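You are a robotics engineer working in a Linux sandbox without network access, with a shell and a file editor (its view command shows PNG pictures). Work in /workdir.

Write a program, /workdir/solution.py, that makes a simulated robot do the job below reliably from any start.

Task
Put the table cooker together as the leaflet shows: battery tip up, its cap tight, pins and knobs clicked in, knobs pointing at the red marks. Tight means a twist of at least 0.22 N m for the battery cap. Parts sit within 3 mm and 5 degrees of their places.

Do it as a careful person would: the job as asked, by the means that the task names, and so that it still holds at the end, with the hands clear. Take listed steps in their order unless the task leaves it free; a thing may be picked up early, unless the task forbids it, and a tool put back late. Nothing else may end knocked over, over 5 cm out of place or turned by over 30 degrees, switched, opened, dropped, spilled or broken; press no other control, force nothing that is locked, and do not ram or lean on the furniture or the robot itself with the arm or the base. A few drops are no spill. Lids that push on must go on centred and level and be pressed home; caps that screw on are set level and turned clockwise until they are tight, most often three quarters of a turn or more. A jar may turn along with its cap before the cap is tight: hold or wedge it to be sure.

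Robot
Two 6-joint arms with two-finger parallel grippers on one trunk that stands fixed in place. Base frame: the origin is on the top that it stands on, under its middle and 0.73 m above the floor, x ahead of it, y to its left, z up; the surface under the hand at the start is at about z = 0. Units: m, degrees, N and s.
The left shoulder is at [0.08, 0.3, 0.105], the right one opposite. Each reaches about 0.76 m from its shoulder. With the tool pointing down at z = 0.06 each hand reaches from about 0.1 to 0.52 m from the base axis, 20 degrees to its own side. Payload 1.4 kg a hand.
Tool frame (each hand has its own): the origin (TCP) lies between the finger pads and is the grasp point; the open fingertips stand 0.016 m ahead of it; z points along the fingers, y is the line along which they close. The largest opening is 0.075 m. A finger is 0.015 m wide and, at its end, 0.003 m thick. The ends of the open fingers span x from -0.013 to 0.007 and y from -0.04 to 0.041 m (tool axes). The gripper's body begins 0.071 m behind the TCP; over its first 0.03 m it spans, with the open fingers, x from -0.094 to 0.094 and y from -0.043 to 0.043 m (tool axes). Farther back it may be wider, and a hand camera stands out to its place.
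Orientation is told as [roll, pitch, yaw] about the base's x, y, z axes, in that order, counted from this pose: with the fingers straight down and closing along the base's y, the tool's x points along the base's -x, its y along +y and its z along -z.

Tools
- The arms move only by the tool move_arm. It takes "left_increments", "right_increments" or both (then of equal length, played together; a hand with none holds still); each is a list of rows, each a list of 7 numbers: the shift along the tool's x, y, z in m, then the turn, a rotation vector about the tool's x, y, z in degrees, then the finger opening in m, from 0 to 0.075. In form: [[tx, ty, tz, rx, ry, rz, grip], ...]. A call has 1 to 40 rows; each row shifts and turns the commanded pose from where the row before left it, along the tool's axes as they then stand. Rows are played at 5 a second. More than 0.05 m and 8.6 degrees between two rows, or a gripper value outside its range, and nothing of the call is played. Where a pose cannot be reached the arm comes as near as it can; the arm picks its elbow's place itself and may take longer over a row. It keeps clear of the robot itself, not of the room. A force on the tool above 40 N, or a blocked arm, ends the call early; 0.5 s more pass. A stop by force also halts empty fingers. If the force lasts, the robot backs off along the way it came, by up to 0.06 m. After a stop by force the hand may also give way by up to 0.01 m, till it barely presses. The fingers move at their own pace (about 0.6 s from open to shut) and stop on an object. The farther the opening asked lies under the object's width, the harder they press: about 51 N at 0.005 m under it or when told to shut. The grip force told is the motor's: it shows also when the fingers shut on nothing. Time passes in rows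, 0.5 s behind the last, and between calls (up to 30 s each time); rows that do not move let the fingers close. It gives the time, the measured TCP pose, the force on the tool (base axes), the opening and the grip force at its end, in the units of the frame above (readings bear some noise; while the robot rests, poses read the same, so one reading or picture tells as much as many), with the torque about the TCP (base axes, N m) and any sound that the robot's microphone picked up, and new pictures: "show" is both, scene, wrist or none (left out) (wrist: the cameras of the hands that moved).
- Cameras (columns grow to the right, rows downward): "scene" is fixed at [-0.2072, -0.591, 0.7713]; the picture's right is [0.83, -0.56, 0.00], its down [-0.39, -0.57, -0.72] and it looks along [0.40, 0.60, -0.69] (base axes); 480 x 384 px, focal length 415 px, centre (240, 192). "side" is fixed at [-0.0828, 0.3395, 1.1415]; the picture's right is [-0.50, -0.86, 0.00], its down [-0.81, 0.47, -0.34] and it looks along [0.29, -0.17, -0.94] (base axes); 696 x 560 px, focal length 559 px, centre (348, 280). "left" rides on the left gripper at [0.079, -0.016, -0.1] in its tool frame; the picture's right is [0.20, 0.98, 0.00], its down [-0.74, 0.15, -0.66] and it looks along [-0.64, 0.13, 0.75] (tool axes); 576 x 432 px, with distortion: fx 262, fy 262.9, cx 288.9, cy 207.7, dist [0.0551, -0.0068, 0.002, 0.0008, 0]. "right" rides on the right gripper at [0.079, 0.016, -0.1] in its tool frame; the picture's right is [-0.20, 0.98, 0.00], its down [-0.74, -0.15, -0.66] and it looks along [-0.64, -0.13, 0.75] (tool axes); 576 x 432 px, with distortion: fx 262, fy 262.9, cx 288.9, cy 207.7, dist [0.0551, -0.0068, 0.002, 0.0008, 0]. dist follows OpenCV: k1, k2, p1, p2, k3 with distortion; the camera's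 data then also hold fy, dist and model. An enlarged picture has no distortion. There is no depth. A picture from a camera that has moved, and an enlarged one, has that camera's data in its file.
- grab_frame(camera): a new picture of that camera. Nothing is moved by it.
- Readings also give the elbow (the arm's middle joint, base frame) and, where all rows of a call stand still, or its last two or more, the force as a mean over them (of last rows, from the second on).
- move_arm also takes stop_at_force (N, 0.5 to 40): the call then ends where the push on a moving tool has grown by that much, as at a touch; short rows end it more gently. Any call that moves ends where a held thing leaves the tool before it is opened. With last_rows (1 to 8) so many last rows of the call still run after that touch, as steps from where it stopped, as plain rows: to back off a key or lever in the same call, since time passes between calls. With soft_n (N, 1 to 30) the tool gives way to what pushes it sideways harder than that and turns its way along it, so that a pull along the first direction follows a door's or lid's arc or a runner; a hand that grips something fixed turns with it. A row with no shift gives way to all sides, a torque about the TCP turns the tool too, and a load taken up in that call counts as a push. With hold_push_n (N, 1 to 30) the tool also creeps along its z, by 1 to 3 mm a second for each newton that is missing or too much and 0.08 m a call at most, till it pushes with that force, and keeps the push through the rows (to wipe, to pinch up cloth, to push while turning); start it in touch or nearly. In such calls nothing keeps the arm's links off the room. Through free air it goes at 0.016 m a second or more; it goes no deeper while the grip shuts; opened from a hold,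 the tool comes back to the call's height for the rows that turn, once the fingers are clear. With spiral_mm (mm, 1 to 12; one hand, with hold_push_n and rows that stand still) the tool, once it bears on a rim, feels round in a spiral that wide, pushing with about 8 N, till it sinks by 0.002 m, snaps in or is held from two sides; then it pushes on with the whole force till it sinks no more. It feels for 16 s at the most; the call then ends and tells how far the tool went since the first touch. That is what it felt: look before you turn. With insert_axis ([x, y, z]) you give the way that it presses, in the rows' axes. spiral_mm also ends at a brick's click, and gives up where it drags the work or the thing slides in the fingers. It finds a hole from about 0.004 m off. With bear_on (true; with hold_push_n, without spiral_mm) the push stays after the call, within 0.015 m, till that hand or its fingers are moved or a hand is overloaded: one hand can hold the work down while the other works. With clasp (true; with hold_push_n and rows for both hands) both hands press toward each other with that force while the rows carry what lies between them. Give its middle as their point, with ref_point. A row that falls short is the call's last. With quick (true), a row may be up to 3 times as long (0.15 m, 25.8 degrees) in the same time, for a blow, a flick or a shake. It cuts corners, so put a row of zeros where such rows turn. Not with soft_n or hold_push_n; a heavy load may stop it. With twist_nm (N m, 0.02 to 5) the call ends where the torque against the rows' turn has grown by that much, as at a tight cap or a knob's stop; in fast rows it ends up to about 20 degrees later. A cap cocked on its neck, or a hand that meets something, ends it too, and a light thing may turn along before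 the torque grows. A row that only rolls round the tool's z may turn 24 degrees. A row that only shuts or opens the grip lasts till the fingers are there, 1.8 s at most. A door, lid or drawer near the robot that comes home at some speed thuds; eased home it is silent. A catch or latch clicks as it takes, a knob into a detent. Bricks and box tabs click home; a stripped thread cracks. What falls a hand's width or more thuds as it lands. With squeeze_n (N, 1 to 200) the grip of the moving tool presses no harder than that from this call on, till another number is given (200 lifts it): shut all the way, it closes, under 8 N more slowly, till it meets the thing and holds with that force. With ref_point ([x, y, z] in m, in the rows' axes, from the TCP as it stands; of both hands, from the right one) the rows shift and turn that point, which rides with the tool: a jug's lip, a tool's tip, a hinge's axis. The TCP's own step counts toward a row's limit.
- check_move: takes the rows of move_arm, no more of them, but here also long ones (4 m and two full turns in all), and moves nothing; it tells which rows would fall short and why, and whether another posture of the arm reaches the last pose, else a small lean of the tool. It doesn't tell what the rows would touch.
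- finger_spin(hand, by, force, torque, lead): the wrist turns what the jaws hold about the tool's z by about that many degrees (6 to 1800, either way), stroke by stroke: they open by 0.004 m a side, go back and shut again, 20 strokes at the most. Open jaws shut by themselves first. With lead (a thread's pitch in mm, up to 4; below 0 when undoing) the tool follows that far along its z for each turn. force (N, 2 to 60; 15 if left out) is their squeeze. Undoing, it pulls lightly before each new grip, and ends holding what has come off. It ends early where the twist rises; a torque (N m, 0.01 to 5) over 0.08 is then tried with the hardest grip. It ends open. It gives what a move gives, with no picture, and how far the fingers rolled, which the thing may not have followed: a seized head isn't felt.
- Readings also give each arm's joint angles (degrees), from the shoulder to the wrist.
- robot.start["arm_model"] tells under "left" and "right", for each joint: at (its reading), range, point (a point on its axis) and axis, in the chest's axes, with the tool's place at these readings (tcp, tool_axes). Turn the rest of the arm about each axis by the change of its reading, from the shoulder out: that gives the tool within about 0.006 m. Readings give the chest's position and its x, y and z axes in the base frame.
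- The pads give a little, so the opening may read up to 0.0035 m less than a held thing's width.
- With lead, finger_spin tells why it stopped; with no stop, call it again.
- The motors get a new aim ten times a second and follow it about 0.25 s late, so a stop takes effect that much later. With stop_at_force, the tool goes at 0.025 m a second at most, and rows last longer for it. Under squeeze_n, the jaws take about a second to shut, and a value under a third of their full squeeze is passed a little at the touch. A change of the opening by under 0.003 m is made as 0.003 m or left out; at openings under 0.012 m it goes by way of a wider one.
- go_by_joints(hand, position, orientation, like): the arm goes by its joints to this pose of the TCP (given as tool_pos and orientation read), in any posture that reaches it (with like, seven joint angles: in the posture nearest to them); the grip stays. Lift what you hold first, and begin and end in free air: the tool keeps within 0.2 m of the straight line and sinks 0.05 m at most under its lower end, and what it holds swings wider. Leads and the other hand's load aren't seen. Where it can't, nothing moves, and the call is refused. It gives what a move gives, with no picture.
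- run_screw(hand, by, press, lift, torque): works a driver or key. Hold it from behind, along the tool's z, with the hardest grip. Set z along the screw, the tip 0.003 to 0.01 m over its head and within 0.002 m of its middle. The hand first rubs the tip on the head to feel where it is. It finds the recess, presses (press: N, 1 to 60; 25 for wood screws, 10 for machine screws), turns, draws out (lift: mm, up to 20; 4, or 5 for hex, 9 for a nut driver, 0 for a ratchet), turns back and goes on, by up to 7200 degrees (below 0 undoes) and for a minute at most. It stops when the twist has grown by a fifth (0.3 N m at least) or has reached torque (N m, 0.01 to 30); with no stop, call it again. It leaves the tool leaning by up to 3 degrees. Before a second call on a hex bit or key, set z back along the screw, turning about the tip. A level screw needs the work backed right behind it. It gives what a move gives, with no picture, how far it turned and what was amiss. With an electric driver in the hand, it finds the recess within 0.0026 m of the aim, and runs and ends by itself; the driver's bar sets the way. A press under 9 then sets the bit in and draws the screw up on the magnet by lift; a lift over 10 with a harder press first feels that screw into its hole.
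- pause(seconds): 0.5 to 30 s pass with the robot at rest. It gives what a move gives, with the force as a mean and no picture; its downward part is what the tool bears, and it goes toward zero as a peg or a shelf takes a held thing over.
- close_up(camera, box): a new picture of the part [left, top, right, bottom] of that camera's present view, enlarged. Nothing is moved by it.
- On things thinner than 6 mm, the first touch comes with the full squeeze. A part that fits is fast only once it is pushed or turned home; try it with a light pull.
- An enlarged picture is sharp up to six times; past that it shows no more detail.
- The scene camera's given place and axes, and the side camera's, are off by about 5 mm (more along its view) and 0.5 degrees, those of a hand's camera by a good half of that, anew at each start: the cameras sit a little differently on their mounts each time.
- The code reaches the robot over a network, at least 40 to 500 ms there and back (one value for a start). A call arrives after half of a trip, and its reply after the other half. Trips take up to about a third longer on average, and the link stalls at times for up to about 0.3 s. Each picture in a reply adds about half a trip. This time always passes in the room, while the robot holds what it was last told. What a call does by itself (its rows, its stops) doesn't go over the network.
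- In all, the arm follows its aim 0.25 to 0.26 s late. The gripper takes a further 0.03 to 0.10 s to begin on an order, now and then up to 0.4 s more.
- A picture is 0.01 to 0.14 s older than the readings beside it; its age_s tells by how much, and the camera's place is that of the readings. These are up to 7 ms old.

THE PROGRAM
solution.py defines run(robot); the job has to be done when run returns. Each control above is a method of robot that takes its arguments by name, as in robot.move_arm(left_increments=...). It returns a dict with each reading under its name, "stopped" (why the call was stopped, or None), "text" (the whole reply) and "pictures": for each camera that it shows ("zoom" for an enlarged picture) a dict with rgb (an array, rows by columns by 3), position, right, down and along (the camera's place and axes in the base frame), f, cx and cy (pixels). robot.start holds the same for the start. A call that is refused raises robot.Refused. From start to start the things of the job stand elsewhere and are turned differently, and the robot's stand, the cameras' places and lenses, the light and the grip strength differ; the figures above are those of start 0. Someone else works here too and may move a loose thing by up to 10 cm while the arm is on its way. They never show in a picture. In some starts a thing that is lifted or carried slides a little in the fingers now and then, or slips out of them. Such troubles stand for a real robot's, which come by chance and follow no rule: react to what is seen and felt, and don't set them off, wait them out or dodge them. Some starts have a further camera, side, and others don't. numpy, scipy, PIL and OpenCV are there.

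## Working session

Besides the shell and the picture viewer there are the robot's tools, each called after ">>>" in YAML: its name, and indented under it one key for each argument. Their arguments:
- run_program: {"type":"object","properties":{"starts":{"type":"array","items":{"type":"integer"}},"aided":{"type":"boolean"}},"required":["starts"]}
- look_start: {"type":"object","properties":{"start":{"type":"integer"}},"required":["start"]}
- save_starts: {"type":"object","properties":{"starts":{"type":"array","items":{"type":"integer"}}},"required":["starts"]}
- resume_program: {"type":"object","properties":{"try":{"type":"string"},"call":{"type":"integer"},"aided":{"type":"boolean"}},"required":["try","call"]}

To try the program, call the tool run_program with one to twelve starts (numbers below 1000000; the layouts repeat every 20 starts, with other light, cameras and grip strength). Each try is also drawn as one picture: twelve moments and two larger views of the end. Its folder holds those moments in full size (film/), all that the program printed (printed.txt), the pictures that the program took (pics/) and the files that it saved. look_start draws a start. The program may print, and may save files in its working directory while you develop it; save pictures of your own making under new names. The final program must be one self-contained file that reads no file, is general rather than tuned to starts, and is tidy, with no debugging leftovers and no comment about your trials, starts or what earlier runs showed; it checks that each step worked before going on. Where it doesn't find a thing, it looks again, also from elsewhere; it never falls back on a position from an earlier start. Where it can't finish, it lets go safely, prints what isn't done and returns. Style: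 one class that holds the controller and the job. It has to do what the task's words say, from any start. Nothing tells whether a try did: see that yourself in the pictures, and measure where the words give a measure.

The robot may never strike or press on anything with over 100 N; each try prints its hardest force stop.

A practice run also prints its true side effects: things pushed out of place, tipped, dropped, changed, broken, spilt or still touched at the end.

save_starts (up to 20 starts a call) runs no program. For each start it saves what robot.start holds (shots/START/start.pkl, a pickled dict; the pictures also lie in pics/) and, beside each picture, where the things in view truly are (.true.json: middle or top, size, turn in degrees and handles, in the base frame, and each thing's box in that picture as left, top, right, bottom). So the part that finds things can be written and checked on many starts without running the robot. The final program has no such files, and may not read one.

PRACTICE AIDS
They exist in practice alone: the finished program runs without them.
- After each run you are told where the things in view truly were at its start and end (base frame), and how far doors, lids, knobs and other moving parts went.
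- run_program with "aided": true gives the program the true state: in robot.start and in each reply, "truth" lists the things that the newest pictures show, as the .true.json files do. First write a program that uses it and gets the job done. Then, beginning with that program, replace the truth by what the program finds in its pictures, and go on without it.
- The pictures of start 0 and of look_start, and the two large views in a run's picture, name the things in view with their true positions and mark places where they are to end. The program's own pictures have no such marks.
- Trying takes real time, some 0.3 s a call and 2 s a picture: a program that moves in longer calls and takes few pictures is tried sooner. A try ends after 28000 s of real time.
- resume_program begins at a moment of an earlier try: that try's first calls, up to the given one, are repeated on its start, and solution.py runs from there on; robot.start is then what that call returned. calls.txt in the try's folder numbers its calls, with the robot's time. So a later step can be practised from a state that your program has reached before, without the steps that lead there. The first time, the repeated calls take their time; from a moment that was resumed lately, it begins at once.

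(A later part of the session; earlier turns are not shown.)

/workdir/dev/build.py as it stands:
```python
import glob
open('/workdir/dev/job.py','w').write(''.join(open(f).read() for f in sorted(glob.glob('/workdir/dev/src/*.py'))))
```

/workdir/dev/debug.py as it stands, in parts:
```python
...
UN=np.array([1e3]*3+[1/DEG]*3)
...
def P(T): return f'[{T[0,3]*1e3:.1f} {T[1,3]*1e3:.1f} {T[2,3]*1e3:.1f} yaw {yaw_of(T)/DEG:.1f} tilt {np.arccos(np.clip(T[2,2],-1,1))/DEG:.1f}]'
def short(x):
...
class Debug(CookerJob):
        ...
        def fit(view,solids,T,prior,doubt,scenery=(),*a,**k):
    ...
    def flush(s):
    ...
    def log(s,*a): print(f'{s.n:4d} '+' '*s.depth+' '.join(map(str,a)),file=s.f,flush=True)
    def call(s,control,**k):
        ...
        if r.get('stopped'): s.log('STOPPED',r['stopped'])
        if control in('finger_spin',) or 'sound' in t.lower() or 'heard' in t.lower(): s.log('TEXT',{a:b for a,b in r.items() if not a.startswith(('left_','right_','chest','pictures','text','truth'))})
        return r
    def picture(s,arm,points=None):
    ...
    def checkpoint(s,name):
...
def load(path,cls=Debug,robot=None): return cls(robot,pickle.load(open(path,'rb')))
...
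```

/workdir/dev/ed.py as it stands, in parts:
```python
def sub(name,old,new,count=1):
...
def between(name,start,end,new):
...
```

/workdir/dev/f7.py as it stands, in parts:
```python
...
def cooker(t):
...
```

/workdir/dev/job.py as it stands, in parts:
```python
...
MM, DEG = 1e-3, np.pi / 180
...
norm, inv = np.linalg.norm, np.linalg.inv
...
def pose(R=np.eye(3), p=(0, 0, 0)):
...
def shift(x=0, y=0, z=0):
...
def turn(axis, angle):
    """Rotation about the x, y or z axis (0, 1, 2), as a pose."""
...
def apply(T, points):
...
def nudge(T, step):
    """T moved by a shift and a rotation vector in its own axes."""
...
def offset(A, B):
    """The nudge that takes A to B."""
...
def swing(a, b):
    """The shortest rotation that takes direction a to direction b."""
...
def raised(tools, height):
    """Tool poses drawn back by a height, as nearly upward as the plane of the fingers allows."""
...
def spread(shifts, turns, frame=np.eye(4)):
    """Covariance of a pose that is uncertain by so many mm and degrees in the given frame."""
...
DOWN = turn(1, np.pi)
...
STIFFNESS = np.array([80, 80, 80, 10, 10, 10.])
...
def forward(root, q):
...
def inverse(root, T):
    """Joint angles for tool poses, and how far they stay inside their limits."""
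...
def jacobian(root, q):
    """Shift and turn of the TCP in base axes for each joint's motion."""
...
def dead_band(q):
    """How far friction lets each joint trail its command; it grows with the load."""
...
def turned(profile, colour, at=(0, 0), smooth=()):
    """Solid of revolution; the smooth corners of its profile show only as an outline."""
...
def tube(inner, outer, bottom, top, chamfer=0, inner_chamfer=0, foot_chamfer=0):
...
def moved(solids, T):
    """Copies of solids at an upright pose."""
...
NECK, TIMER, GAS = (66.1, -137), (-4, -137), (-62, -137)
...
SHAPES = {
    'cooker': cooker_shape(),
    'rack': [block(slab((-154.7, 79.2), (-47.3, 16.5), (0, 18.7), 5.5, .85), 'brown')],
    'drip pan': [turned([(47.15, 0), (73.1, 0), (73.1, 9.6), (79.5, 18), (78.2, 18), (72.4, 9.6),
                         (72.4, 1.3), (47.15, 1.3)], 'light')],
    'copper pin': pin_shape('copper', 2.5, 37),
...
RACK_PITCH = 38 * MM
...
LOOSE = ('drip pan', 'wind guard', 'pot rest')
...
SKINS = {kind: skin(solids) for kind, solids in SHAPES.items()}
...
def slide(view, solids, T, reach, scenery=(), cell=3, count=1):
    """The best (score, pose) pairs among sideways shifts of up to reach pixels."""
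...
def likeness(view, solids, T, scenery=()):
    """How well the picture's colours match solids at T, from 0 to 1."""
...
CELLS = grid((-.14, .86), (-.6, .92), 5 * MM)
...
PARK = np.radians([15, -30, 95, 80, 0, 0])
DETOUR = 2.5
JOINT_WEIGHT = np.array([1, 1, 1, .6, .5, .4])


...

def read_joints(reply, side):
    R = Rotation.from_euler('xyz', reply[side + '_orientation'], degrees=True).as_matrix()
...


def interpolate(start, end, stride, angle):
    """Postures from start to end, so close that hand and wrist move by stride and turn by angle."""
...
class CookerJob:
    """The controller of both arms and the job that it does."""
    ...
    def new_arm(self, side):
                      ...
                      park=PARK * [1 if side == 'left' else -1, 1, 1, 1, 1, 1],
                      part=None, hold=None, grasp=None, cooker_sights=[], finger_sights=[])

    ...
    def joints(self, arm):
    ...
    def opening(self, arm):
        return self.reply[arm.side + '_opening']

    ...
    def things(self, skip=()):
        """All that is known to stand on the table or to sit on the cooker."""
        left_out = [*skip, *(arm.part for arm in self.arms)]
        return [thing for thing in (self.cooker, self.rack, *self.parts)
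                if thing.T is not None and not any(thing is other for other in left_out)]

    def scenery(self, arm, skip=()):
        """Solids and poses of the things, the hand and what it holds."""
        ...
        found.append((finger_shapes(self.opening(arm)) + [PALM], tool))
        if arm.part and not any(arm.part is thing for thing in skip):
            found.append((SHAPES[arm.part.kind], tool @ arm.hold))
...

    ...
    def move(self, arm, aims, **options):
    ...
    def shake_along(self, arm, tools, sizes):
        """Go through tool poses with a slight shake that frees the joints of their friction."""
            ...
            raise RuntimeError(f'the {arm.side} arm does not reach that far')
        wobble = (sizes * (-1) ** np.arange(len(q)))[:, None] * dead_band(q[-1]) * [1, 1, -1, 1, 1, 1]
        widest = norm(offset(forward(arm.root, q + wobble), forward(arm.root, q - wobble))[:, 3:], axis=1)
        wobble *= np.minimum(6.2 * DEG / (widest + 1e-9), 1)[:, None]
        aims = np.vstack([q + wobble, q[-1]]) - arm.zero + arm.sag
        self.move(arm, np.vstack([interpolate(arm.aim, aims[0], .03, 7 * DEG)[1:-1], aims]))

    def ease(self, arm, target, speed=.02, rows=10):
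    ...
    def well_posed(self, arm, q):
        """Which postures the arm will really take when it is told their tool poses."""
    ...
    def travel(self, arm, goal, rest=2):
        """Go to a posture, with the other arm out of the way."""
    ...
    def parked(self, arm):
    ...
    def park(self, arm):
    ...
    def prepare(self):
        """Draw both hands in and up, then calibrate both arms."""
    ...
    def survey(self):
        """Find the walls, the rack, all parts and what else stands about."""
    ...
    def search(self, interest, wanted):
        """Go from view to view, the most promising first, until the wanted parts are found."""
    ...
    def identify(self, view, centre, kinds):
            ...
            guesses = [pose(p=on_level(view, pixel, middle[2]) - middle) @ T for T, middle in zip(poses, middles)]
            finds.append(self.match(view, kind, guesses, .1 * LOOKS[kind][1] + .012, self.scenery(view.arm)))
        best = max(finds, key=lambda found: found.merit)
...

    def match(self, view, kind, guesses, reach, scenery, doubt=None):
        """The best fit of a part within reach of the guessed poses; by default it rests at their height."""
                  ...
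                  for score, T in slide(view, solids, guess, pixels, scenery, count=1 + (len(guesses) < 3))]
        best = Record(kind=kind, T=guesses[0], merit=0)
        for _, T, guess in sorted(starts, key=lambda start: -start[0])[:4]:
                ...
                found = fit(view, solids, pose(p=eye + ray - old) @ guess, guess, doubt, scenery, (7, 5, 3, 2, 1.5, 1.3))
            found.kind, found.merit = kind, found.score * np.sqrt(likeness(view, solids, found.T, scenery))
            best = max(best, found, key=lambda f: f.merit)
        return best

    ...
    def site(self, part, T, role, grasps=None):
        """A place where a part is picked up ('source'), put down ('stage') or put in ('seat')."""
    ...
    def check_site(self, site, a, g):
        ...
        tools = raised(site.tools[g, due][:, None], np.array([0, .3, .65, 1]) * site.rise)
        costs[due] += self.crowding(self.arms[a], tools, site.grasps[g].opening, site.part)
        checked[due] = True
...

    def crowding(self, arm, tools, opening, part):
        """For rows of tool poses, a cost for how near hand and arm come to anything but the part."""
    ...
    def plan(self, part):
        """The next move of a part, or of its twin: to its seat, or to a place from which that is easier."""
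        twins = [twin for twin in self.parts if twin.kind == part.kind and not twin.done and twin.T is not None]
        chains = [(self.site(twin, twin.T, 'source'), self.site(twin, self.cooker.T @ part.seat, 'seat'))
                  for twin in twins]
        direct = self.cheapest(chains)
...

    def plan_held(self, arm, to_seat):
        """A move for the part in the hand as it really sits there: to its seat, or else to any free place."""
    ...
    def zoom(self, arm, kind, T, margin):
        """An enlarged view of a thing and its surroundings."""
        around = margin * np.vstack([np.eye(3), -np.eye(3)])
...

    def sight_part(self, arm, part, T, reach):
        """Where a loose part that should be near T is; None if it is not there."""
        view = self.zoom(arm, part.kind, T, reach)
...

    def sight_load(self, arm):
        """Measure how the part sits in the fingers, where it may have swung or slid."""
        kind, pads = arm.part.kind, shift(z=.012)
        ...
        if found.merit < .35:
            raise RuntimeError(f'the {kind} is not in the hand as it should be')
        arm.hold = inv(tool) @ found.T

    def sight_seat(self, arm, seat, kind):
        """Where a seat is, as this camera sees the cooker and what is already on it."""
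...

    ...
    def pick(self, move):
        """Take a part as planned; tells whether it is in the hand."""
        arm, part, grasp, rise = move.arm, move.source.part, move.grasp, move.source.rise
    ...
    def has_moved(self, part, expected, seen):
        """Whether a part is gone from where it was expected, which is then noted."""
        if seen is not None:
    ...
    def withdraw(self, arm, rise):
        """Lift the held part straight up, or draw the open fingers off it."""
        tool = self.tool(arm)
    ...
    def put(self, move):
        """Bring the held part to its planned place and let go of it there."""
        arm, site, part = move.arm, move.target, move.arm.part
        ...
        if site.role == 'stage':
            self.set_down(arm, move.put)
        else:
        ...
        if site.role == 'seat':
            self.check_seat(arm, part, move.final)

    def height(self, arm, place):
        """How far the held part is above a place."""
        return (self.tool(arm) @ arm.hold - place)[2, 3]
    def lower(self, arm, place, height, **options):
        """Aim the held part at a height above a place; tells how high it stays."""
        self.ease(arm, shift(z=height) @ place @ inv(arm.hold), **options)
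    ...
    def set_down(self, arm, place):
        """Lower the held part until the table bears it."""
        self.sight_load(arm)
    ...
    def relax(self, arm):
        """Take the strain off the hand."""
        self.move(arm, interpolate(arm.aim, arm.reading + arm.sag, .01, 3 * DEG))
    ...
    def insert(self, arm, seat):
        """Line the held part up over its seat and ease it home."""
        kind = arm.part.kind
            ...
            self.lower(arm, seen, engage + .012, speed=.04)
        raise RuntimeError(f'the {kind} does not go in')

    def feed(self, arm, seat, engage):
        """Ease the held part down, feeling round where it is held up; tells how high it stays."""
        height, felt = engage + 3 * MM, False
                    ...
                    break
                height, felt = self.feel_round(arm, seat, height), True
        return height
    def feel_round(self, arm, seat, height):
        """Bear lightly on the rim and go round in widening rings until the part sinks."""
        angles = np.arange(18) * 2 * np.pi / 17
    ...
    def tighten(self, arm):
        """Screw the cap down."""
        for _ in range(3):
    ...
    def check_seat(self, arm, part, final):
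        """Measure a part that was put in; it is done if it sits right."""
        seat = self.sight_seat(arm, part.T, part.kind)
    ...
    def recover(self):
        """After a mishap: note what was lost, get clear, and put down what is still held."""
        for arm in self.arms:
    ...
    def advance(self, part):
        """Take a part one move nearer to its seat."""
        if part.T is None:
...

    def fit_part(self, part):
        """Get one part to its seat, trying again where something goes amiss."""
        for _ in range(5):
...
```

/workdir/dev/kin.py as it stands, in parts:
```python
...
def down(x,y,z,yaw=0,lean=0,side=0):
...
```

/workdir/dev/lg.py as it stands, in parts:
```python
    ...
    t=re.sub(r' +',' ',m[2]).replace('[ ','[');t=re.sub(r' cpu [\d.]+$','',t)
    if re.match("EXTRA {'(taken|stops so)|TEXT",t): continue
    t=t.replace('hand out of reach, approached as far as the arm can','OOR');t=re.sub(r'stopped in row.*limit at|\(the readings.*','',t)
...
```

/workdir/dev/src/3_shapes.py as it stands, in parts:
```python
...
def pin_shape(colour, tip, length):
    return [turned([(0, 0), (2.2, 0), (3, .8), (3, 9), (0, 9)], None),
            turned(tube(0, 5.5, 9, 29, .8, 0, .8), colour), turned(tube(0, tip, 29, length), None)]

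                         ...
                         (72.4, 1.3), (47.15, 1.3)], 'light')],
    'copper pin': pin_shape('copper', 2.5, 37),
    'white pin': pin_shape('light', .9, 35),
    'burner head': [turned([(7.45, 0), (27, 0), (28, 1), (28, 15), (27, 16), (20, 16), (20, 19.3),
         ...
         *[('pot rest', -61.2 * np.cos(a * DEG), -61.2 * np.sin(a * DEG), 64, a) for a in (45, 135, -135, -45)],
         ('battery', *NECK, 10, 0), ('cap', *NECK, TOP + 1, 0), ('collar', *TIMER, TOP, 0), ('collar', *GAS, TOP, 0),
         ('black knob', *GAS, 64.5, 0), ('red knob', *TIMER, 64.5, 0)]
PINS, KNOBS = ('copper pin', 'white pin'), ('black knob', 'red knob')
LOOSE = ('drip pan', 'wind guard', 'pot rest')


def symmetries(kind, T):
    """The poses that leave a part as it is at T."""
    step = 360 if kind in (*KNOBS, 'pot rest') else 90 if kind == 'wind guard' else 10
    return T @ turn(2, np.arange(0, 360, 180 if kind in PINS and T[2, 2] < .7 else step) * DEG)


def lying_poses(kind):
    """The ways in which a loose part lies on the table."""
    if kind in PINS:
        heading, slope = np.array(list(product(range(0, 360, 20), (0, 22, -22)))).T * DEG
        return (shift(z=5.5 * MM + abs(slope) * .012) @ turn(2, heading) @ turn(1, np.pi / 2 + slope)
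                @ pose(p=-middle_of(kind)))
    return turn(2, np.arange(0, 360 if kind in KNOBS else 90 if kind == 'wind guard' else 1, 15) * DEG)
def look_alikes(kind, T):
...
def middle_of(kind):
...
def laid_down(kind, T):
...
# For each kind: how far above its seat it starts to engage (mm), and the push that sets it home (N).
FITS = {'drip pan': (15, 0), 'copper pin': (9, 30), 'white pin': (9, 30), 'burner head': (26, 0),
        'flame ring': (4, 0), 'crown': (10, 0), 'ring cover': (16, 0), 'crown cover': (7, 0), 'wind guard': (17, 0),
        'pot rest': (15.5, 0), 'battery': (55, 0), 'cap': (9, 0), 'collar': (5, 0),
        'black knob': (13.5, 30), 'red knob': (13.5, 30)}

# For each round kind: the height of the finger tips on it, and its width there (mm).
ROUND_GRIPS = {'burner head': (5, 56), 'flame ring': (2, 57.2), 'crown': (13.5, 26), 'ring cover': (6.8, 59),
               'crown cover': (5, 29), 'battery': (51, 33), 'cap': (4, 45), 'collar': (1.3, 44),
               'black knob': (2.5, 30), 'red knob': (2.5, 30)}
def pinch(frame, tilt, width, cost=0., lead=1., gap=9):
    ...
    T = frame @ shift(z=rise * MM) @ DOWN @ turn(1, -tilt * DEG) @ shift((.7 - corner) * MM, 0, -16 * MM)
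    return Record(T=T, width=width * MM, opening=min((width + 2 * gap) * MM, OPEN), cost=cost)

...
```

```bash
cd /workdir/dev; cat ed.py; python - <<'EOF'
from ed import *
sub('3',"turned(tube(0, 5.5, 9, 29, .8, 0, .8), colour), turned(tube(0, tip, 29, length), None)]","turned(tube(0, 5.5, 9, 29.2, .8, 0, .8), colour), turned(tube(0, tip, 29.2, length), None)]")
sub('3',"pin_shape('copper', 2.5, 37)","pin_shape('copper', 2.4, 36.8)")
sub('3',"pin_shape('light', .9, 35)","pin_shape('light', 1, 34.8)")
sub('3',"""LOOSE = ('drip pan', 'wind guard', 'pot rest')
""","""LOOSE = ('drip pan', 'wind guard', 'pot rest')
TURN_STEP = {'wind guard': 90, 'pot rest': 360, 'black knob': 360, 'red knob': 360}
""")
between('3',"def symmetries(kind, T):","def lying_poses",'''def symmetries(kind, T):
    """The poses that leave a part as it is at T."""
    step = TURN_STEP.get(kind, 10)
    return T @ turn(2, np.arange(0, 360, step) * DEG)


def unturned(kind, T, like):
    """The pose T of a round part, turned about its own axis as little as may be from another pose."""
    return T if kind in TURN_STEP else pose((swing(like[:3, 2], T[:3, 2]) @ like)[:3, :3], T[:3, 3])


''')
sub('3',"'ring cover': (16, 0), 'crown cover': (7, 0)","'ring cover': (5, 0), 'crown cover': (6, 0)")
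sub('3',"'crown': (13.5, 26), 'ring cover': (6.8, 59)","'crown': (14.5, 26), 'ring cover': (6.3, 59)")
sub('3',"'crown cover': (5, 29)","'crown cover': (7, 29)")
sub('3',"'flame ring': (2, 57.2)","'flame ring': (2.5, 57.6)")
sub('3',"""    return Record(T=T, width=width * MM, opening=min((width + 2 * gap) * MM, OPEN), cost=cost)""",
"""    return Record(T=T, width=width * MM, opening=min((width + 2 * gap) * MM, OPEN), cost=cost,
                  release=max(width + 7, 12.1) * MM)""")
sub('8',"""            found.kind, found.merit = kind, found.score * np.sqrt(likeness(view, solids, found.T, scenery))
""","""            found.kind, found.T = kind, unturned(kind, found.T, guess)
            found.merit = found.score * np.sqrt(max(likeness(view, solids, found.T, scenery), trust))
""")
sub('8',"def match(self, view, kind, guesses, reach, scenery, doubt=None):","def match(self, view, kind, guesses, reach, scenery, doubt=None, trust=.6):")
sub('8',"best = Record(kind=kind, T=guesses[0], merit=0)","best = Record(kind=kind, T=guesses[0], score=0, merit=0)")
sub('8',".1 * LOOKS[kind][1] + .012, self.scenery(view.arm)))",".1 * LOOKS[kind][1] + .012, self.scenery(view.arm), trust=0))")
sub('6',"""        wobble = (sizes * (-1) ** np.arange(len(q)))[:, None] * dead_band(q[-1]) * [1, 1, -1, 1, 1, 1]
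        widest = norm(offset(forward(arm.root, q + wobble), forward(arm.root, q - wobble))[:, 3:], axis=1)
        wobble *= np.minimum(6.2 * DEG / (widest + 1e-9), 1)[:, None]
        aims = np.vstack([q + wobble, q[-1]]) - arm.zero + arm.sag
        self.move(arm, np.vstack([interpolate(arm.aim, aims[0], .03, 7 * DEG)[1:-1], aims]))
""","""        wobble = (sizes * (-1) ** np.arange(len(q))[::-1])[:, None] * dead_band(q[-1]) * [1, 1, -1, 1, 1, 1]
        aims = np.vstack([q + wobble, q[-1]]) - arm.zero + arm.sag
        self.move(arm, np.vstack([interpolate(arm.aim, aims[0], .03, 7 * DEG)[1:-1], aims]), quick=True)
""")
sub('6',"part=None, hold=None, grasp=None,","part=None, hold=None, anchor=None, grasp=None,")
sub('9a',"""        costs[due] += self.crowding(self.arms[a], tools, site.grasps[g].opening, site.part)""",
"""        opening = site.grasps[g].opening if site.role == 'source' else site.grasps[g].release
        costs[due] += self.crowding(self.arms[a], tools, opening, site.part)""")
EOF
grep -n "def between" -A8 ed.py
```

```text
def sub(name,old,new,count=1):
    import glob
    f=glob.glob(f'/workdir/dev/src/{name}*.py')[0];s=open(f).read();assert s.count(old)>=1,(name,old);assert count!=1 or s.count(old)==1,('many',old)
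    open(f,'w').write(s.replace(old,new))
def between(name,start,end,new):
    import glob
    f=glob.glob(f'/workdir/dev/src/{name}*.py')[0];s=open(f).read();a=s.index(start);b=s.index(end,a+1) if end else len(s)
    open(f,'w').write(s[:a]+new+s[b:])
5:def between(name,start,end,new):
6-    import glob
7-    f=glob.glob(f'/workdir/dev/src/{name}*.py')[0];s=open(f).read();a=s.index(start);b=s.index(end,a+1) if end else len(s)
8-    open(f,'w').write(s[:a]+new+s[b:])
```

```bash
cd /workdir/dev; cat > src/9b_handle.py <<'EOF'

    # ------------------------------------------------------------ measuring at close range

    def zoom(self, arm, kind, T, margin):
        """An enlarged view of a thing and its surroundings."""
        around = margin * np.vstack([np.eye(3), -np.eye(3)])
        return self.picture(arm, (apply(T, SKINS[kind][:, :3])[:, None] + around).reshape(-1, 3))

    def sight_part(self, arm, part, T, reach):
        """Where a loose part that should be near T is; None if it is not there."""
        doubt = None
        if part.kind == 'pot rest' and T[2, 2] > .99:
            # A standing rest shows only its edge, so its distance is taken from what it stands in.
            T, doubt = self.sight_seat(arm, part.T, part.kind), spread(.4, 2)
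        view = self.zoom(arm, part.kind, T, reach)
        found = self.match(view, part.kind, look_alikes(part.kind, T), reach, self.scenery(arm, [part]), doubt)
        return found.T if found.score > RECOGNISED else None

    def sight_load(self, arm):
        """Measure how the part sits in the fingers, where it may have swung or slid."""
        kind, pads = arm.part.kind, shift(z=.012)
        view = self.zoom(arm, kind, self.tool(arm) @ arm.hold, .01)
        tool, hand = self.tool(arm), self.scenery(arm, [arm.part])[-1:]
        doubt = (spread(.4, (3, 6, 1.5), inv(arm.anchor) @ pads)
                 + spread((0, 0, 1.2), 0, pose((tool @ arm.anchor)[:3, :3].T)))
        found = self.match(view, kind, [tool @ arm.anchor], .008, hand, doubt)
        if found.score < .72:
            swings = [turn(0, a * DEG) @ turn(1, b * DEG) for a in (-8, 0, 8) for b in range(-24, 25, 8)]
            again = self.match(view, kind, tool @ pads @ np.array(swings) @ inv(pads) @ arm.anchor, .015, hand, doubt)
            found = again if again.merit > found.merit + .06 else found
        if found.score < RECOGNISED:
            raise RuntimeError(f'the {kind} is not in the hand as it should be')
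        if apart(kind, tool @ arm.anchor, found.T, 2 * MM, 4 * DEG):
            arm.anchor = inv(tool) @ found.T
            found = fit(view, SHAPES[kind], found.T, found.T, doubt, hand, (2, 1.5, 1.3))
        arm.hold = inv(tool) @ found.T

    def sight_seat(self, arm, seat, kind):
        """Where a seat is, as this camera sees the cooker or the rack and what is already on it."""
        def together(things):
            return [s for thing in things for s in moved(SHAPES[thing.kind], inv(base.T) @ thing.T)]

        if kind == 'pot rest' and seat[2, 3] < .03:
            base = self.rack
            built = hosts = [base] + [part for part in self.things() if part.kind == kind and part.T[2, 2] > .99
                                      and norm((part.T - base.T)[:3, 3]) < 2 * RACK_PITCH]
        else:
            # Pan, guard and rests have play, so the last word goes to what holds the part.
            base = self.cooker
            built = [base] + [part for part in self.parts if part.done and part.kind != 'battery']
            hosts = [thing for thing in built
                     if (thing.kind == 'wind guard' if kind == 'pot rest' else thing.kind not in LOOSE)]
        view = self.zoom(arm, kind, seat, max(.075 - np.ptp(SKINS[kind][:, 0]) / 2, .015))
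        solids, scenery, frame = together(built), self.scenery(arm, built), inv(base.T) @ seat
        starts = [T for _, T in slide(view, solids, base.T, .07 * view.f[0], scenery, count=2)]
        rough = max((fit(view, solids, T, base.T, spread(6, .8, frame), scenery, (7, 5, 3, 2, 1.3))
                     for T in starts), key=lambda f: f.score, default=None)
        if not rough or rough.score < .35:
            raise RuntimeError(f'the seat of the {kind} is not to be seen')
        scenery.append((together(without(built, hosts)), rough.T))
        doubt = spread((1, 1, .4), (.15, .15, .7), frame)
        return fit(view, together(hosts), rough.T, rough.T, doubt, scenery, (4, 3, 2, 1.3, 1)).T @ frame

    # ------------------------------------------------------------ picking up

    def pick(self, move):
        """Take a part as planned; tells whether it is in the hand."""
        arm, part, grasp, rise = move.arm, move.source.part, move.grasp, move.source.rise
        within = inv(part.T) @ move.take
        arm.grip = grasp.opening
        self.travel(arm, inverse(arm.root, raised(move.take @ grasp.T, rise))[0], 4)
        seen = self.sight_part(arm, part, part.T, .022)
        if self.has_moved(part, part.T, seen):
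            return False
        self.settle(arm, raised(seen @ within @ grasp.T, .65 * rise), 2 * MM, 2)
        error = self.settle(arm, raised(seen @ within @ grasp.T, 2 * MM), 2.5 * MM, 2)
        earlier, seen = seen, self.sight_part(arm, part, seen, .008)
        if self.has_moved(part, earlier, seen) or norm(error[:3]) > 5 * MM:
            self.withdraw(arm, rise)
            return False
        self.settle(arm, seen @ within @ grasp.T, .8 * MM, 3)
        hold = inv(self.tool(arm)) @ seen @ within
        self.set_grip(arm, 0)
        if not -4 * MM < self.opening(arm) - grasp.width < 2 * MM:
            self.set_grip(arm, grasp.opening)
            self.withdraw(arm, rise)
            return False
        arm.part, arm.grasp = part, grasp
        arm.hold = arm.anchor = shift(y=-(hold @ grasp.T)[1, 3]) @ hold
        self.withdraw(arm, rise)
        self.sight_load(arm)
        return True

    def has_moved(self, part, expected, seen):
        """Whether a part is gone from where it was expected, which is then noted."""
        if seen is not None and not apart(part.kind, expected, seen, .014, 8 * DEG):
            return False
        part.T = None if seen is None else laid_down(part.kind, seen)
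        return True

    def withdraw(self, arm, rise):
        """Lift the held part straight up, or draw the open fingers off it."""
        tool = self.tool(arm)
        self.ease(arm, shift(z=rise) @ tool if arm.part else raised(tool, rise), speed=.04, rows=2)

    # ------------------------------------------------------------ putting down and putting in

    def put(self, move):
        """Bring the held part to its planned place and let go of it there."""
        arm, part = move.arm, move.arm.part
        for _ in range(3):
            if apart(part.kind, inv(move.grasp.T), arm.hold, 5 * MM, 6 * DEG):
                move = self.plan_held(arm, move.final)
            self.travel(arm, inverse(arm.root, shift(z=move.target.rise) @ move.put @ inv(arm.hold))[0], 4)
            self.sight_load(arm)
            if not apart(part.kind, inv(move.grasp.T), arm.hold, 5 * MM, 6 * DEG):
                break
        if move.target.role == 'stage':
            self.set_down(arm, move.put)
        else:
            self.insert(arm, move.put)
        part.T = move.put
        if part.kind == 'cap' and move.target.role == 'seat':
            self.tighten(arm)
        else:
            self.let_go(arm)
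        self.withdraw(arm, move.target.rise)
        if move.target.role == 'seat':
            self.check_seat(arm, part, move.final)

    def height(self, arm, place):
        """How far the held part is above a place."""
        return (self.tool(arm) @ arm.hold - place)[2, 3]

    def lower(self, arm, place, height, **options):
        """Aim the held part at a height above a place; tells how high it stays."""
        self.ease(arm, shift(z=height) @ place @ inv(arm.hold), **options)
        return self.height(arm, place)

    def set_down(self, arm, place):
        """Lower the held part until the table bears it."""
        self.settle(arm, shift(z=.012) @ place @ inv(arm.hold), 1.5 * MM, 2)
        for height in np.arange(6, -20, -4) * MM:
            if self.lower(arm, place, height, rows=5) > height + 2.5 * MM:
                return

    def relax(self, arm):
        """Take the strain off the hand."""
        self.move(arm, interpolate(arm.aim, arm.reading + arm.sag, .01, 3 * DEG))

    def let_go(self, arm):
        self.relax(arm)
        self.set_grip(arm, arm.grasp.release)
        arm.part = None

    def insert(self, arm, seat):
        """Line the held part up over its seat and ease it home."""
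        kind = arm.part.kind
        engage, push = FITS[kind][0] * MM, FITS[kind][1]
        seen = self.sight_seat(arm, seat, kind)
        self.lower(arm, seen, engage + .018, speed=.05, rows=2)
        self.settle(arm, shift(z=engage + 8 * MM) @ seen @ inv(arm.hold), 2 * MM, 3)
        for _ in range(3):
            self.sight_load(arm)
            seen = self.sight_seat(arm, seat, kind)
            self.settle(arm, shift(z=engage + 3 * MM) @ seen @ inv(arm.hold), .5 * MM)
            height = self.feed(arm, seen, engage, push)
            if push and height < engage - .5 * MM:
                height = self.press(arm, seen, push)
            if height < 2.5 * MM and norm((self.tool(arm) @ arm.hold - seen)[:2, 3]) < 3.5 * MM:
                return
            if abs(height - engage) < 6 * MM:
                self.touch_up(arm, engage - height)
            self.settle(arm, shift(z=engage + 8 * MM) @ seen @ inv(arm.hold), 2 * MM, 1)
        raise RuntimeError(f'the {kind} does not go in')

    def touch_up(self, arm, rise):
        """Slide the held part's estimate along the line of sight to the height that was felt."""
        ray = (arm.hold - arm.mount)[:3, 3]
        arm.hold = arm.anchor = pose(p=ray * rise / (self.tool(arm)[2, :3] @ ray)) @ arm.hold

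    def feed(self, arm, seat, engage, push):
        """Ease the held part down, feeling round where it is held up; tells how high it stays."""
        height, felt = engage + 3 * MM, False
        for _ in range(10):
            aim = max(height - (8 * MM if height > engage - 4 * MM else .015), -3 * MM)
            before, height = height, self.lower(arm, seat, aim, speed=.012)
            stalled = before - height < .5 * MM or height - aim > 4 * MM
            if height < 1.2 * MM or stalled and (felt or push and height < engage - .5 * MM):
                break
            if stalled:
                height, felt = self.feel_round(arm, seat, height), True
        return height

    def feel_round(self, arm, seat, height):
        """Bear lightly on the rim and go round in widening rings until the part sinks."""
        angles = np.arange(14) * 2 * np.pi / 13
        for radius in np.array([1.5, 3, 4.5]) * MM:
            ring = shift(radius * np.cos(angles), radius * np.sin(angles), height - 3 * MM) @ seat @ inv(arm.hold)
            self.shake_along(arm, ring, np.full(len(ring), 2.6))
            if self.height(arm, seat) < height - 1.2 * MM:
                break
        return self.height(arm, seat)

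    def bear(self, arm, force, torque=0.):
        """Lead the joints so that the held part pushes straight down and twists clockwise."""
        lever = (self.tool(arm) @ arm.hold - self.tool(arm))[:3, 3]
        wrench = np.r_[-force * Z, np.cross(lever, -force * Z) - torque * Z]
        aim = arm.reading + arm.sag + wrench @ jacobian(arm.root, self.joints(arm)) / STIFFNESS
        self.move(arm, np.vstack([interpolate(arm.aim, aim, .008, 2.5 * DEG)[1:], aim]))

    def press(self, arm, seat, push):
        """Push the held part down, harder and harder, until it clicks; tells how high it stays."""
        for force in np.arange(8, push + 1, 5):
            self.bear(arm, force)
            if 'click' in str(self.reply.get('heard')):
                break
        self.relax(arm)
        return self.height(arm, seat)

    def tighten(self, arm):
        """Screw the cap down."""
        self.relax(arm)
        for _ in range(2):
            reply = self.call('finger_spin', hand=arm.side, by=720, force=15, torque=.3, lead=2)
            break
        arm.aim, arm.grip, arm.part = arm.reading, self.opening(arm), None

    def check_seat(self, arm, part, final):
        """Measure a part that was put in; it is done if it sits right."""
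        seat = self.sight_seat(arm, part.T, part.kind)
        view = self.zoom(arm, part.kind, seat, .012)
        drift = seat @ inv(part.T)
        scenery = [(S, drift @ T) for S, T in self.scenery(arm, [part])[:-1]] + self.scenery(arm)[-1:]
        doubt = spread((.4, .4, 2) if part.kind == 'pot rest' else 2, 3)
        found = self.match(view, part.kind, [seat], .008, scenery, doubt)
        error = offset(seat, found.T)
        if found.score < RECOGNISED:
            part.T = None
        elif apart(part.kind, seat, found.T, 2.5 * MM, 4 * DEG):
            part.T = nudge(part.T, error)
        else:
            part.T, part.done = nudge(part.T, error * [1, 1, 0, 0, 0, 1] * (part.kind in LOOSE)), final
        return Record(error=error * np.repeat([1e3, 1 / DEG], 3), score=found.score)

    # ------------------------------------------------------------ the job

    def recover(self):
        """After a mishap: note what was lost, get clear, and put down what is still held."""
        for arm in self.arms:
            if arm.part and self.opening(arm) < max(arm.grasp.width - 4 * MM, .8 * MM):
                arm.part.T = arm.part = None
            if not self.parked(arm):
                with suppress(RuntimeError):
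                    self.relax(arm)
                    self.withdraw(arm, .03)
            if arm.part:
                self.put(self.plan_held(arm, False))

    def advance(self, part):
        """Take a part one move nearer to its seat."""
        if part.T is None:
            self.search(np.ones(CELLS.shape[:2]), [part])
        move = self.plan(part) if part.T is not None else None
        if move is None:
            return False
        twin = move.source.part
        twin.T, part.T, move.source.part = part.T, twin.T, part
        if self.pick(move):
            self.put(move)
        return True

    def fit_part(self, part):
        """Get one part to its seat, trying again where something goes amiss."""
        for _ in range(5):
            try:
                if part.done or not self.advance(part):
                    return
            except RuntimeError:
                self.recover()
EOF
python - <<'EOF'
from ed import *
sub('3','''def lying_poses(kind):''','''def apart(kind, A, B, length, angle):
    """Whether two poses of a part differ by more than a length or an angle."""
    middle = pose(p=middle_of(kind))
    error = offset(A @ middle, unturned(kind, B, A) @ middle)
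    return norm(error[:3]) > length or norm(error[3:]) > angle


def lying_poses(kind):''')
sub('6','''def read_joints(reply, side):''','''def without(things, others):
    return [thing for thing in things if not any(thing is other for other in others)]


def read_joints(reply, side):''')
sub('6',"""        left_out = [*skip, *(arm.part for arm in self.arms)]
        return [thing for thing in (self.cooker, self.rack, *self.parts)
                if thing.T is not None and not any(thing is other for other in left_out)]""",
"""        placed = [thing for thing in (self.cooker, self.rack, *self.parts) if thing.T is not None]
        return without(placed, [*skip, *(arm.part for arm in self.arms)])""")
sub('6',"if arm.part and not any(arm.part is thing for thing in skip):","if arm.part and without([arm.part], skip):")
sub('6',"DETOUR = 2.5\n","DETOUR = 2.5\nRECOGNISED = .52\n")
sub('3',"'copper pin': (9, 30), 'white pin': (9, 30)","'copper pin': (9, 33), 'white pin': (9, 33)")
sub('3',"'black knob': (13.5, 30), 'red knob': (13.5, 30)","'black knob': (13.5, 33), 'red knob': (13.5, 33)")
sub('9a',"""        twins = [twin for twin in self.parts if twin.kind == part.kind and not twin.done and twin.T is not None]
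""","""        twins = [twin for twin in self.parts if twin.kind == part.kind and not twin.done and twin.T is not None]
        twins = [twin for twin in twins if norm((twin.T - self.cooker.T @ part.seat)[:2, 3]) < .025] or twins
""")
EOF
cat > dev_run.py <<'EOF'
from debug import *
import glob,json
class Quit(Exception): pass
class D(Debug):
    FITS=False
    TRACE=('fit_part','pick','put','sight_part','sight_seat','insert','feed','feel_round','press','tighten','check_seat','set_down','search','recover','advance','touch_up')
    def solve_calibration(s,seen):
        r=super().solve_calibration(seen);s.log('CAL',P(s.cooker.T),'rms',np.sqrt((r*r).mean()).round(2),'max',abs(r).max().round(1))
    def match(s,view,kind,*a,**k):
        f=super().match(view,kind,*a,**k)
        if s.clutter is not None: s.log(f'match {kind} v{view.n} merit {f.merit:.2f} score {f.score:.2f}')
        return f
    def traced(s,name,f):
        return super().traced(name,f) if name not in('pick','put') else (lambda m:super(D,s).traced(name,lambda:f(m))())
    def plan(s,part,*a):
        t=time.process_time();m=super().plan(part,*a)
        s.log('PLAN',part.name,'NONE' if m is None else f"{m.arm.side} final={m.final} c{m.cost:.1f} t{np.arccos(-m.grasp.T[2,2])/DEG*np.sign(-m.grasp.T[2,0]):.0f} {P(m.take)} -> {P(m.put)}",f'cpu {time.process_time()-t:.0f}');return m
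    def settle(s,arm,target,*a):
        n=s.n;e=super().settle(arm,target,*a);s.log(f'settle x{s.n-n}',e*UN,'sag',arm.sag/DEG);return e
    def ease(s,arm,target,**k):
        super().ease(arm,target,**k)
        if sys._getframe(1).f_code.co_name=='settle': q=inverse(arm.root,target)[0];s.log('EASE',arm.side,q/DEG,(s.joints(arm)-q)/DEG,arm.sag/DEG,dead_band(q)/DEG,bool(arm.part))
    def lower(s,arm,place,h,**k):
        r=super().lower(arm,place,h,**k);s.log(f'lower {h*1e3:.1f} -> {r*1e3:.1f}',offset(place,s.tool(arm)@arm.hold)*UN,'F',s.reply[arm.side+'_contact_force']);return r
    def sight_load(s,arm):
        h=arm.hold;r=super().sight_load(arm);G=inv(arm.grasp.T)
        s.log('load change',offset(h,arm.hold)*UN,'vs plan (tool)',(arm.hold-G)[:3,3]*1e3,'opening',round(s.opening(arm)*1e3,1));return r
    def set_grip(s,arm,o):
        super().set_grip(arm,o);s.log('grip',round(o*1e3,1),round(s.opening(arm)*1e3,1),s.reply[arm.side+'_gripper_force'])
    def bear(s,arm,*a):
        super().bear(arm,*a);s.log('bear',a,'F',s.reply[arm.side+'_contact_force'],'T',s.reply[arm.side+'_torque'],'at',(s.tool(arm)@arm.hold)[:3,3]*1e3,'lead',(arm.aim-arm.reading)/DEG)
    def call(s,control,**k):
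        if time.time()-s.t0>s.limit: raise Quit('real time limit')
        r=CookerJob.call(s,control,**k);s.n+=1
        if r.get('stopped'): s.log('STOPPED',r['stopped'])
        extra={a:b for a,b in r.items() if not a.startswith(('left_','right_','chest','pictures','text','truth','clock','stopped','left j','right j','taken','stops so')) and 'times;' not in a}
        if extra and control!='check_move': s.log('EXTRA',extra)
        if control in('finger_spin','go_by_joints'): s.log('SPIN',repr([l for l in r['text'].split('\n') if not l.startswith(('left_','right_','chest'))]),P(s.tool(next(a for a in s.arms if a.side==k['hand']))),s.reply[k['hand']+'_opening'],s.reply[k['hand']+'_torque'],s.reply[k['hand']+'_contact_force'])
        return r
def run(robot):
    cfg=json.load(open('/workdir/dev/cfg.json'));start=int(os.getcwd().split('start')[1].split('_')[0]);cfg={**cfg,**cfg.get(str(start),{})};D.limit=cfg.get('limit',1e9)
    if cfg.get('from'):
        j=load(glob.glob(f'/workdir/runs/{cfg["from"][0]}*start{start}')[0]+f'/ck_{cfg["from"][1]}.pkl',D,robot);j.reply=dict(j.reply,**robot.start)
    else: j=D(robot)
    try:
        if not cfg.get('from'): j.prepare();j.survey();j.checkpoint('survey')
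        for p in j.things(): j.log('FOUND',short(p))
        for e in cfg.get('exp',[]):
            import exper;getattr(exper,e)(j)
        for i in cfg.get('only',range(19)):
            if not j.parts[i].done: j.fit_part(j.parts[i]);j.checkpoint(f'{i:02d}')
    except Exception: j.log(traceback.format_exc());print(traceback.format_exc()[-200:])
    print('done:',[i for i,p in enumerate(j.parts) if p.done]);j.flush()
EOF
cat > exper.py <<'EOF'
from debug import *
def dither(j):
    alt=lambda a,b,n,p=(1,-1):np.linspace(a,b,n)*np.resize(p,n)[::-1]
    V={'a26':alt(2.6,1.3,10),'a33':alt(3.3,1.6,10),'b':alt(1.8,.8,12,(1,1,-1,-1)),'s':alt(2.5,1.1,11,(1,0,-1,0))}
    arm=j.left;rng=np.random.default_rng(0);arm.grip=0
    for q0 in np.radians([(-20,25,75,62,0,20),(-30,-15,125,72,35,-60)]):
        q0=inverse(arm.root,shift(z=.2-forward(arm.root,q0)[2,3])@forward(arm.root,q0)@turn(1,-25*DEG))[0];j.travel(arm,q0);T=forward(arm.root,q0);j.log('POSTURE',q0/DEG,P(T),dead_band(q0)/DEG)
        for name,v in V.items():
            E=[]
            for k in range(6):
                Tg=pose(p=rng.uniform(-.002,.002,3))@T;q=inverse(arm.root,Tg)[0];n=j.reply['clock']
                j.move(arm,q-arm.zero+np.r_[v,0][:,None]*dead_band(q)*[1,1,-1,1,1,1],quick=True)
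                E.append(np.r_[(j.tool(arm)-Tg)[:3,3]*1e3,(j.joints(arm)-q)/DEG])
            j.log('DITHER',name,'MEAN',np.mean(E,0),'SD',np.std(E,0,ddof=1),round(j.reply['clock']-n,1))
        T=forward(arm.told_root,arm.reading);R=Rotation.from_matrix((T@inv(DOWN))[:3,:3]).as_euler('xyz',degrees=True)
        j.call('go_by_joints',hand=arm.side,position=T[:3,3].tolist(),orientation=R.tolist());arm.aim=inverse(arm.told_root,T)[0]
        E=[]
        for k in range(3):
            Tg=pose(p=rng.uniform(-.002,.002,3))@forward(arm.root,q0);q=inverse(arm.root,Tg)[0]
            j.move(arm,q-arm.zero+np.r_[V['b'],0][:,None]*dead_band(q)*[1,1,-1,1,1,1],quick=True);E.append(np.r_[(j.tool(arm)-Tg)[:3,3]*1e3,(j.joints(arm)-q)/DEG])
        j.log('DITHER resynced b',np.mean(E,0))
def selfhit(j):
    arm=j.left;j.park(arm);j.park(j.right);rng=np.random.default_rng(0);out=[];arm.grip=.02;j.set_grip(arm,.02)
    while len(out)<160:
        q=np.radians(rng.uniform([-140,-70,120,0,-85,-115],[140,20,175,88,85,115]));T=forward(arm.told_root,q)
        if not 0<T[2,3]<.16 or T[2,2]>-.4 or norm((T-arm.told_root)[:2,3])>.26: continue
        Q=np.linspace(arm.aim,q,31)
        if not j.well_posed(arm,Q).all(): continue
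        Ts=forward(arm.told_root,Q);st=offset(Ts[:-1],Ts[1:])
        try: r=j.call('check_move',left_increments=np.c_[st[:,:3],st[:,3:]/DEG,np.full(30,.02)].tolist());out.append((Q,r['text']))
        except Exception as e: out.append((Q,repr(e)))
    pickle.dump(out,open('selfhit.pkl','wb'))
EOF
python build.py; cat > cfg.json <<'EOF'
{"limit":1100,"45":{"only":[13,14]},"48":{"only":[15,16,17,18]},"51":{"only":[1,2]},"52":{"only":[13,14,17]},"53":{"only":[2,1,18]},"54":{"exp":["selfhit","dither"],"only":[17]}}
EOF
python -c "import dev_run,exper"
```

```text
(no output)
```

```bash
cd /workdir/dev; python - <<'EOF'
from ed import *
sub('3',"('battery', *NECK, 10, 0)","('battery', *NECK, 14.5, 0)")
sub('3',"'battery': (55, 0)","'battery': (51, 0)")
EOF
python build.py; python -c "import dev_run"
```

```text
(no output)
```

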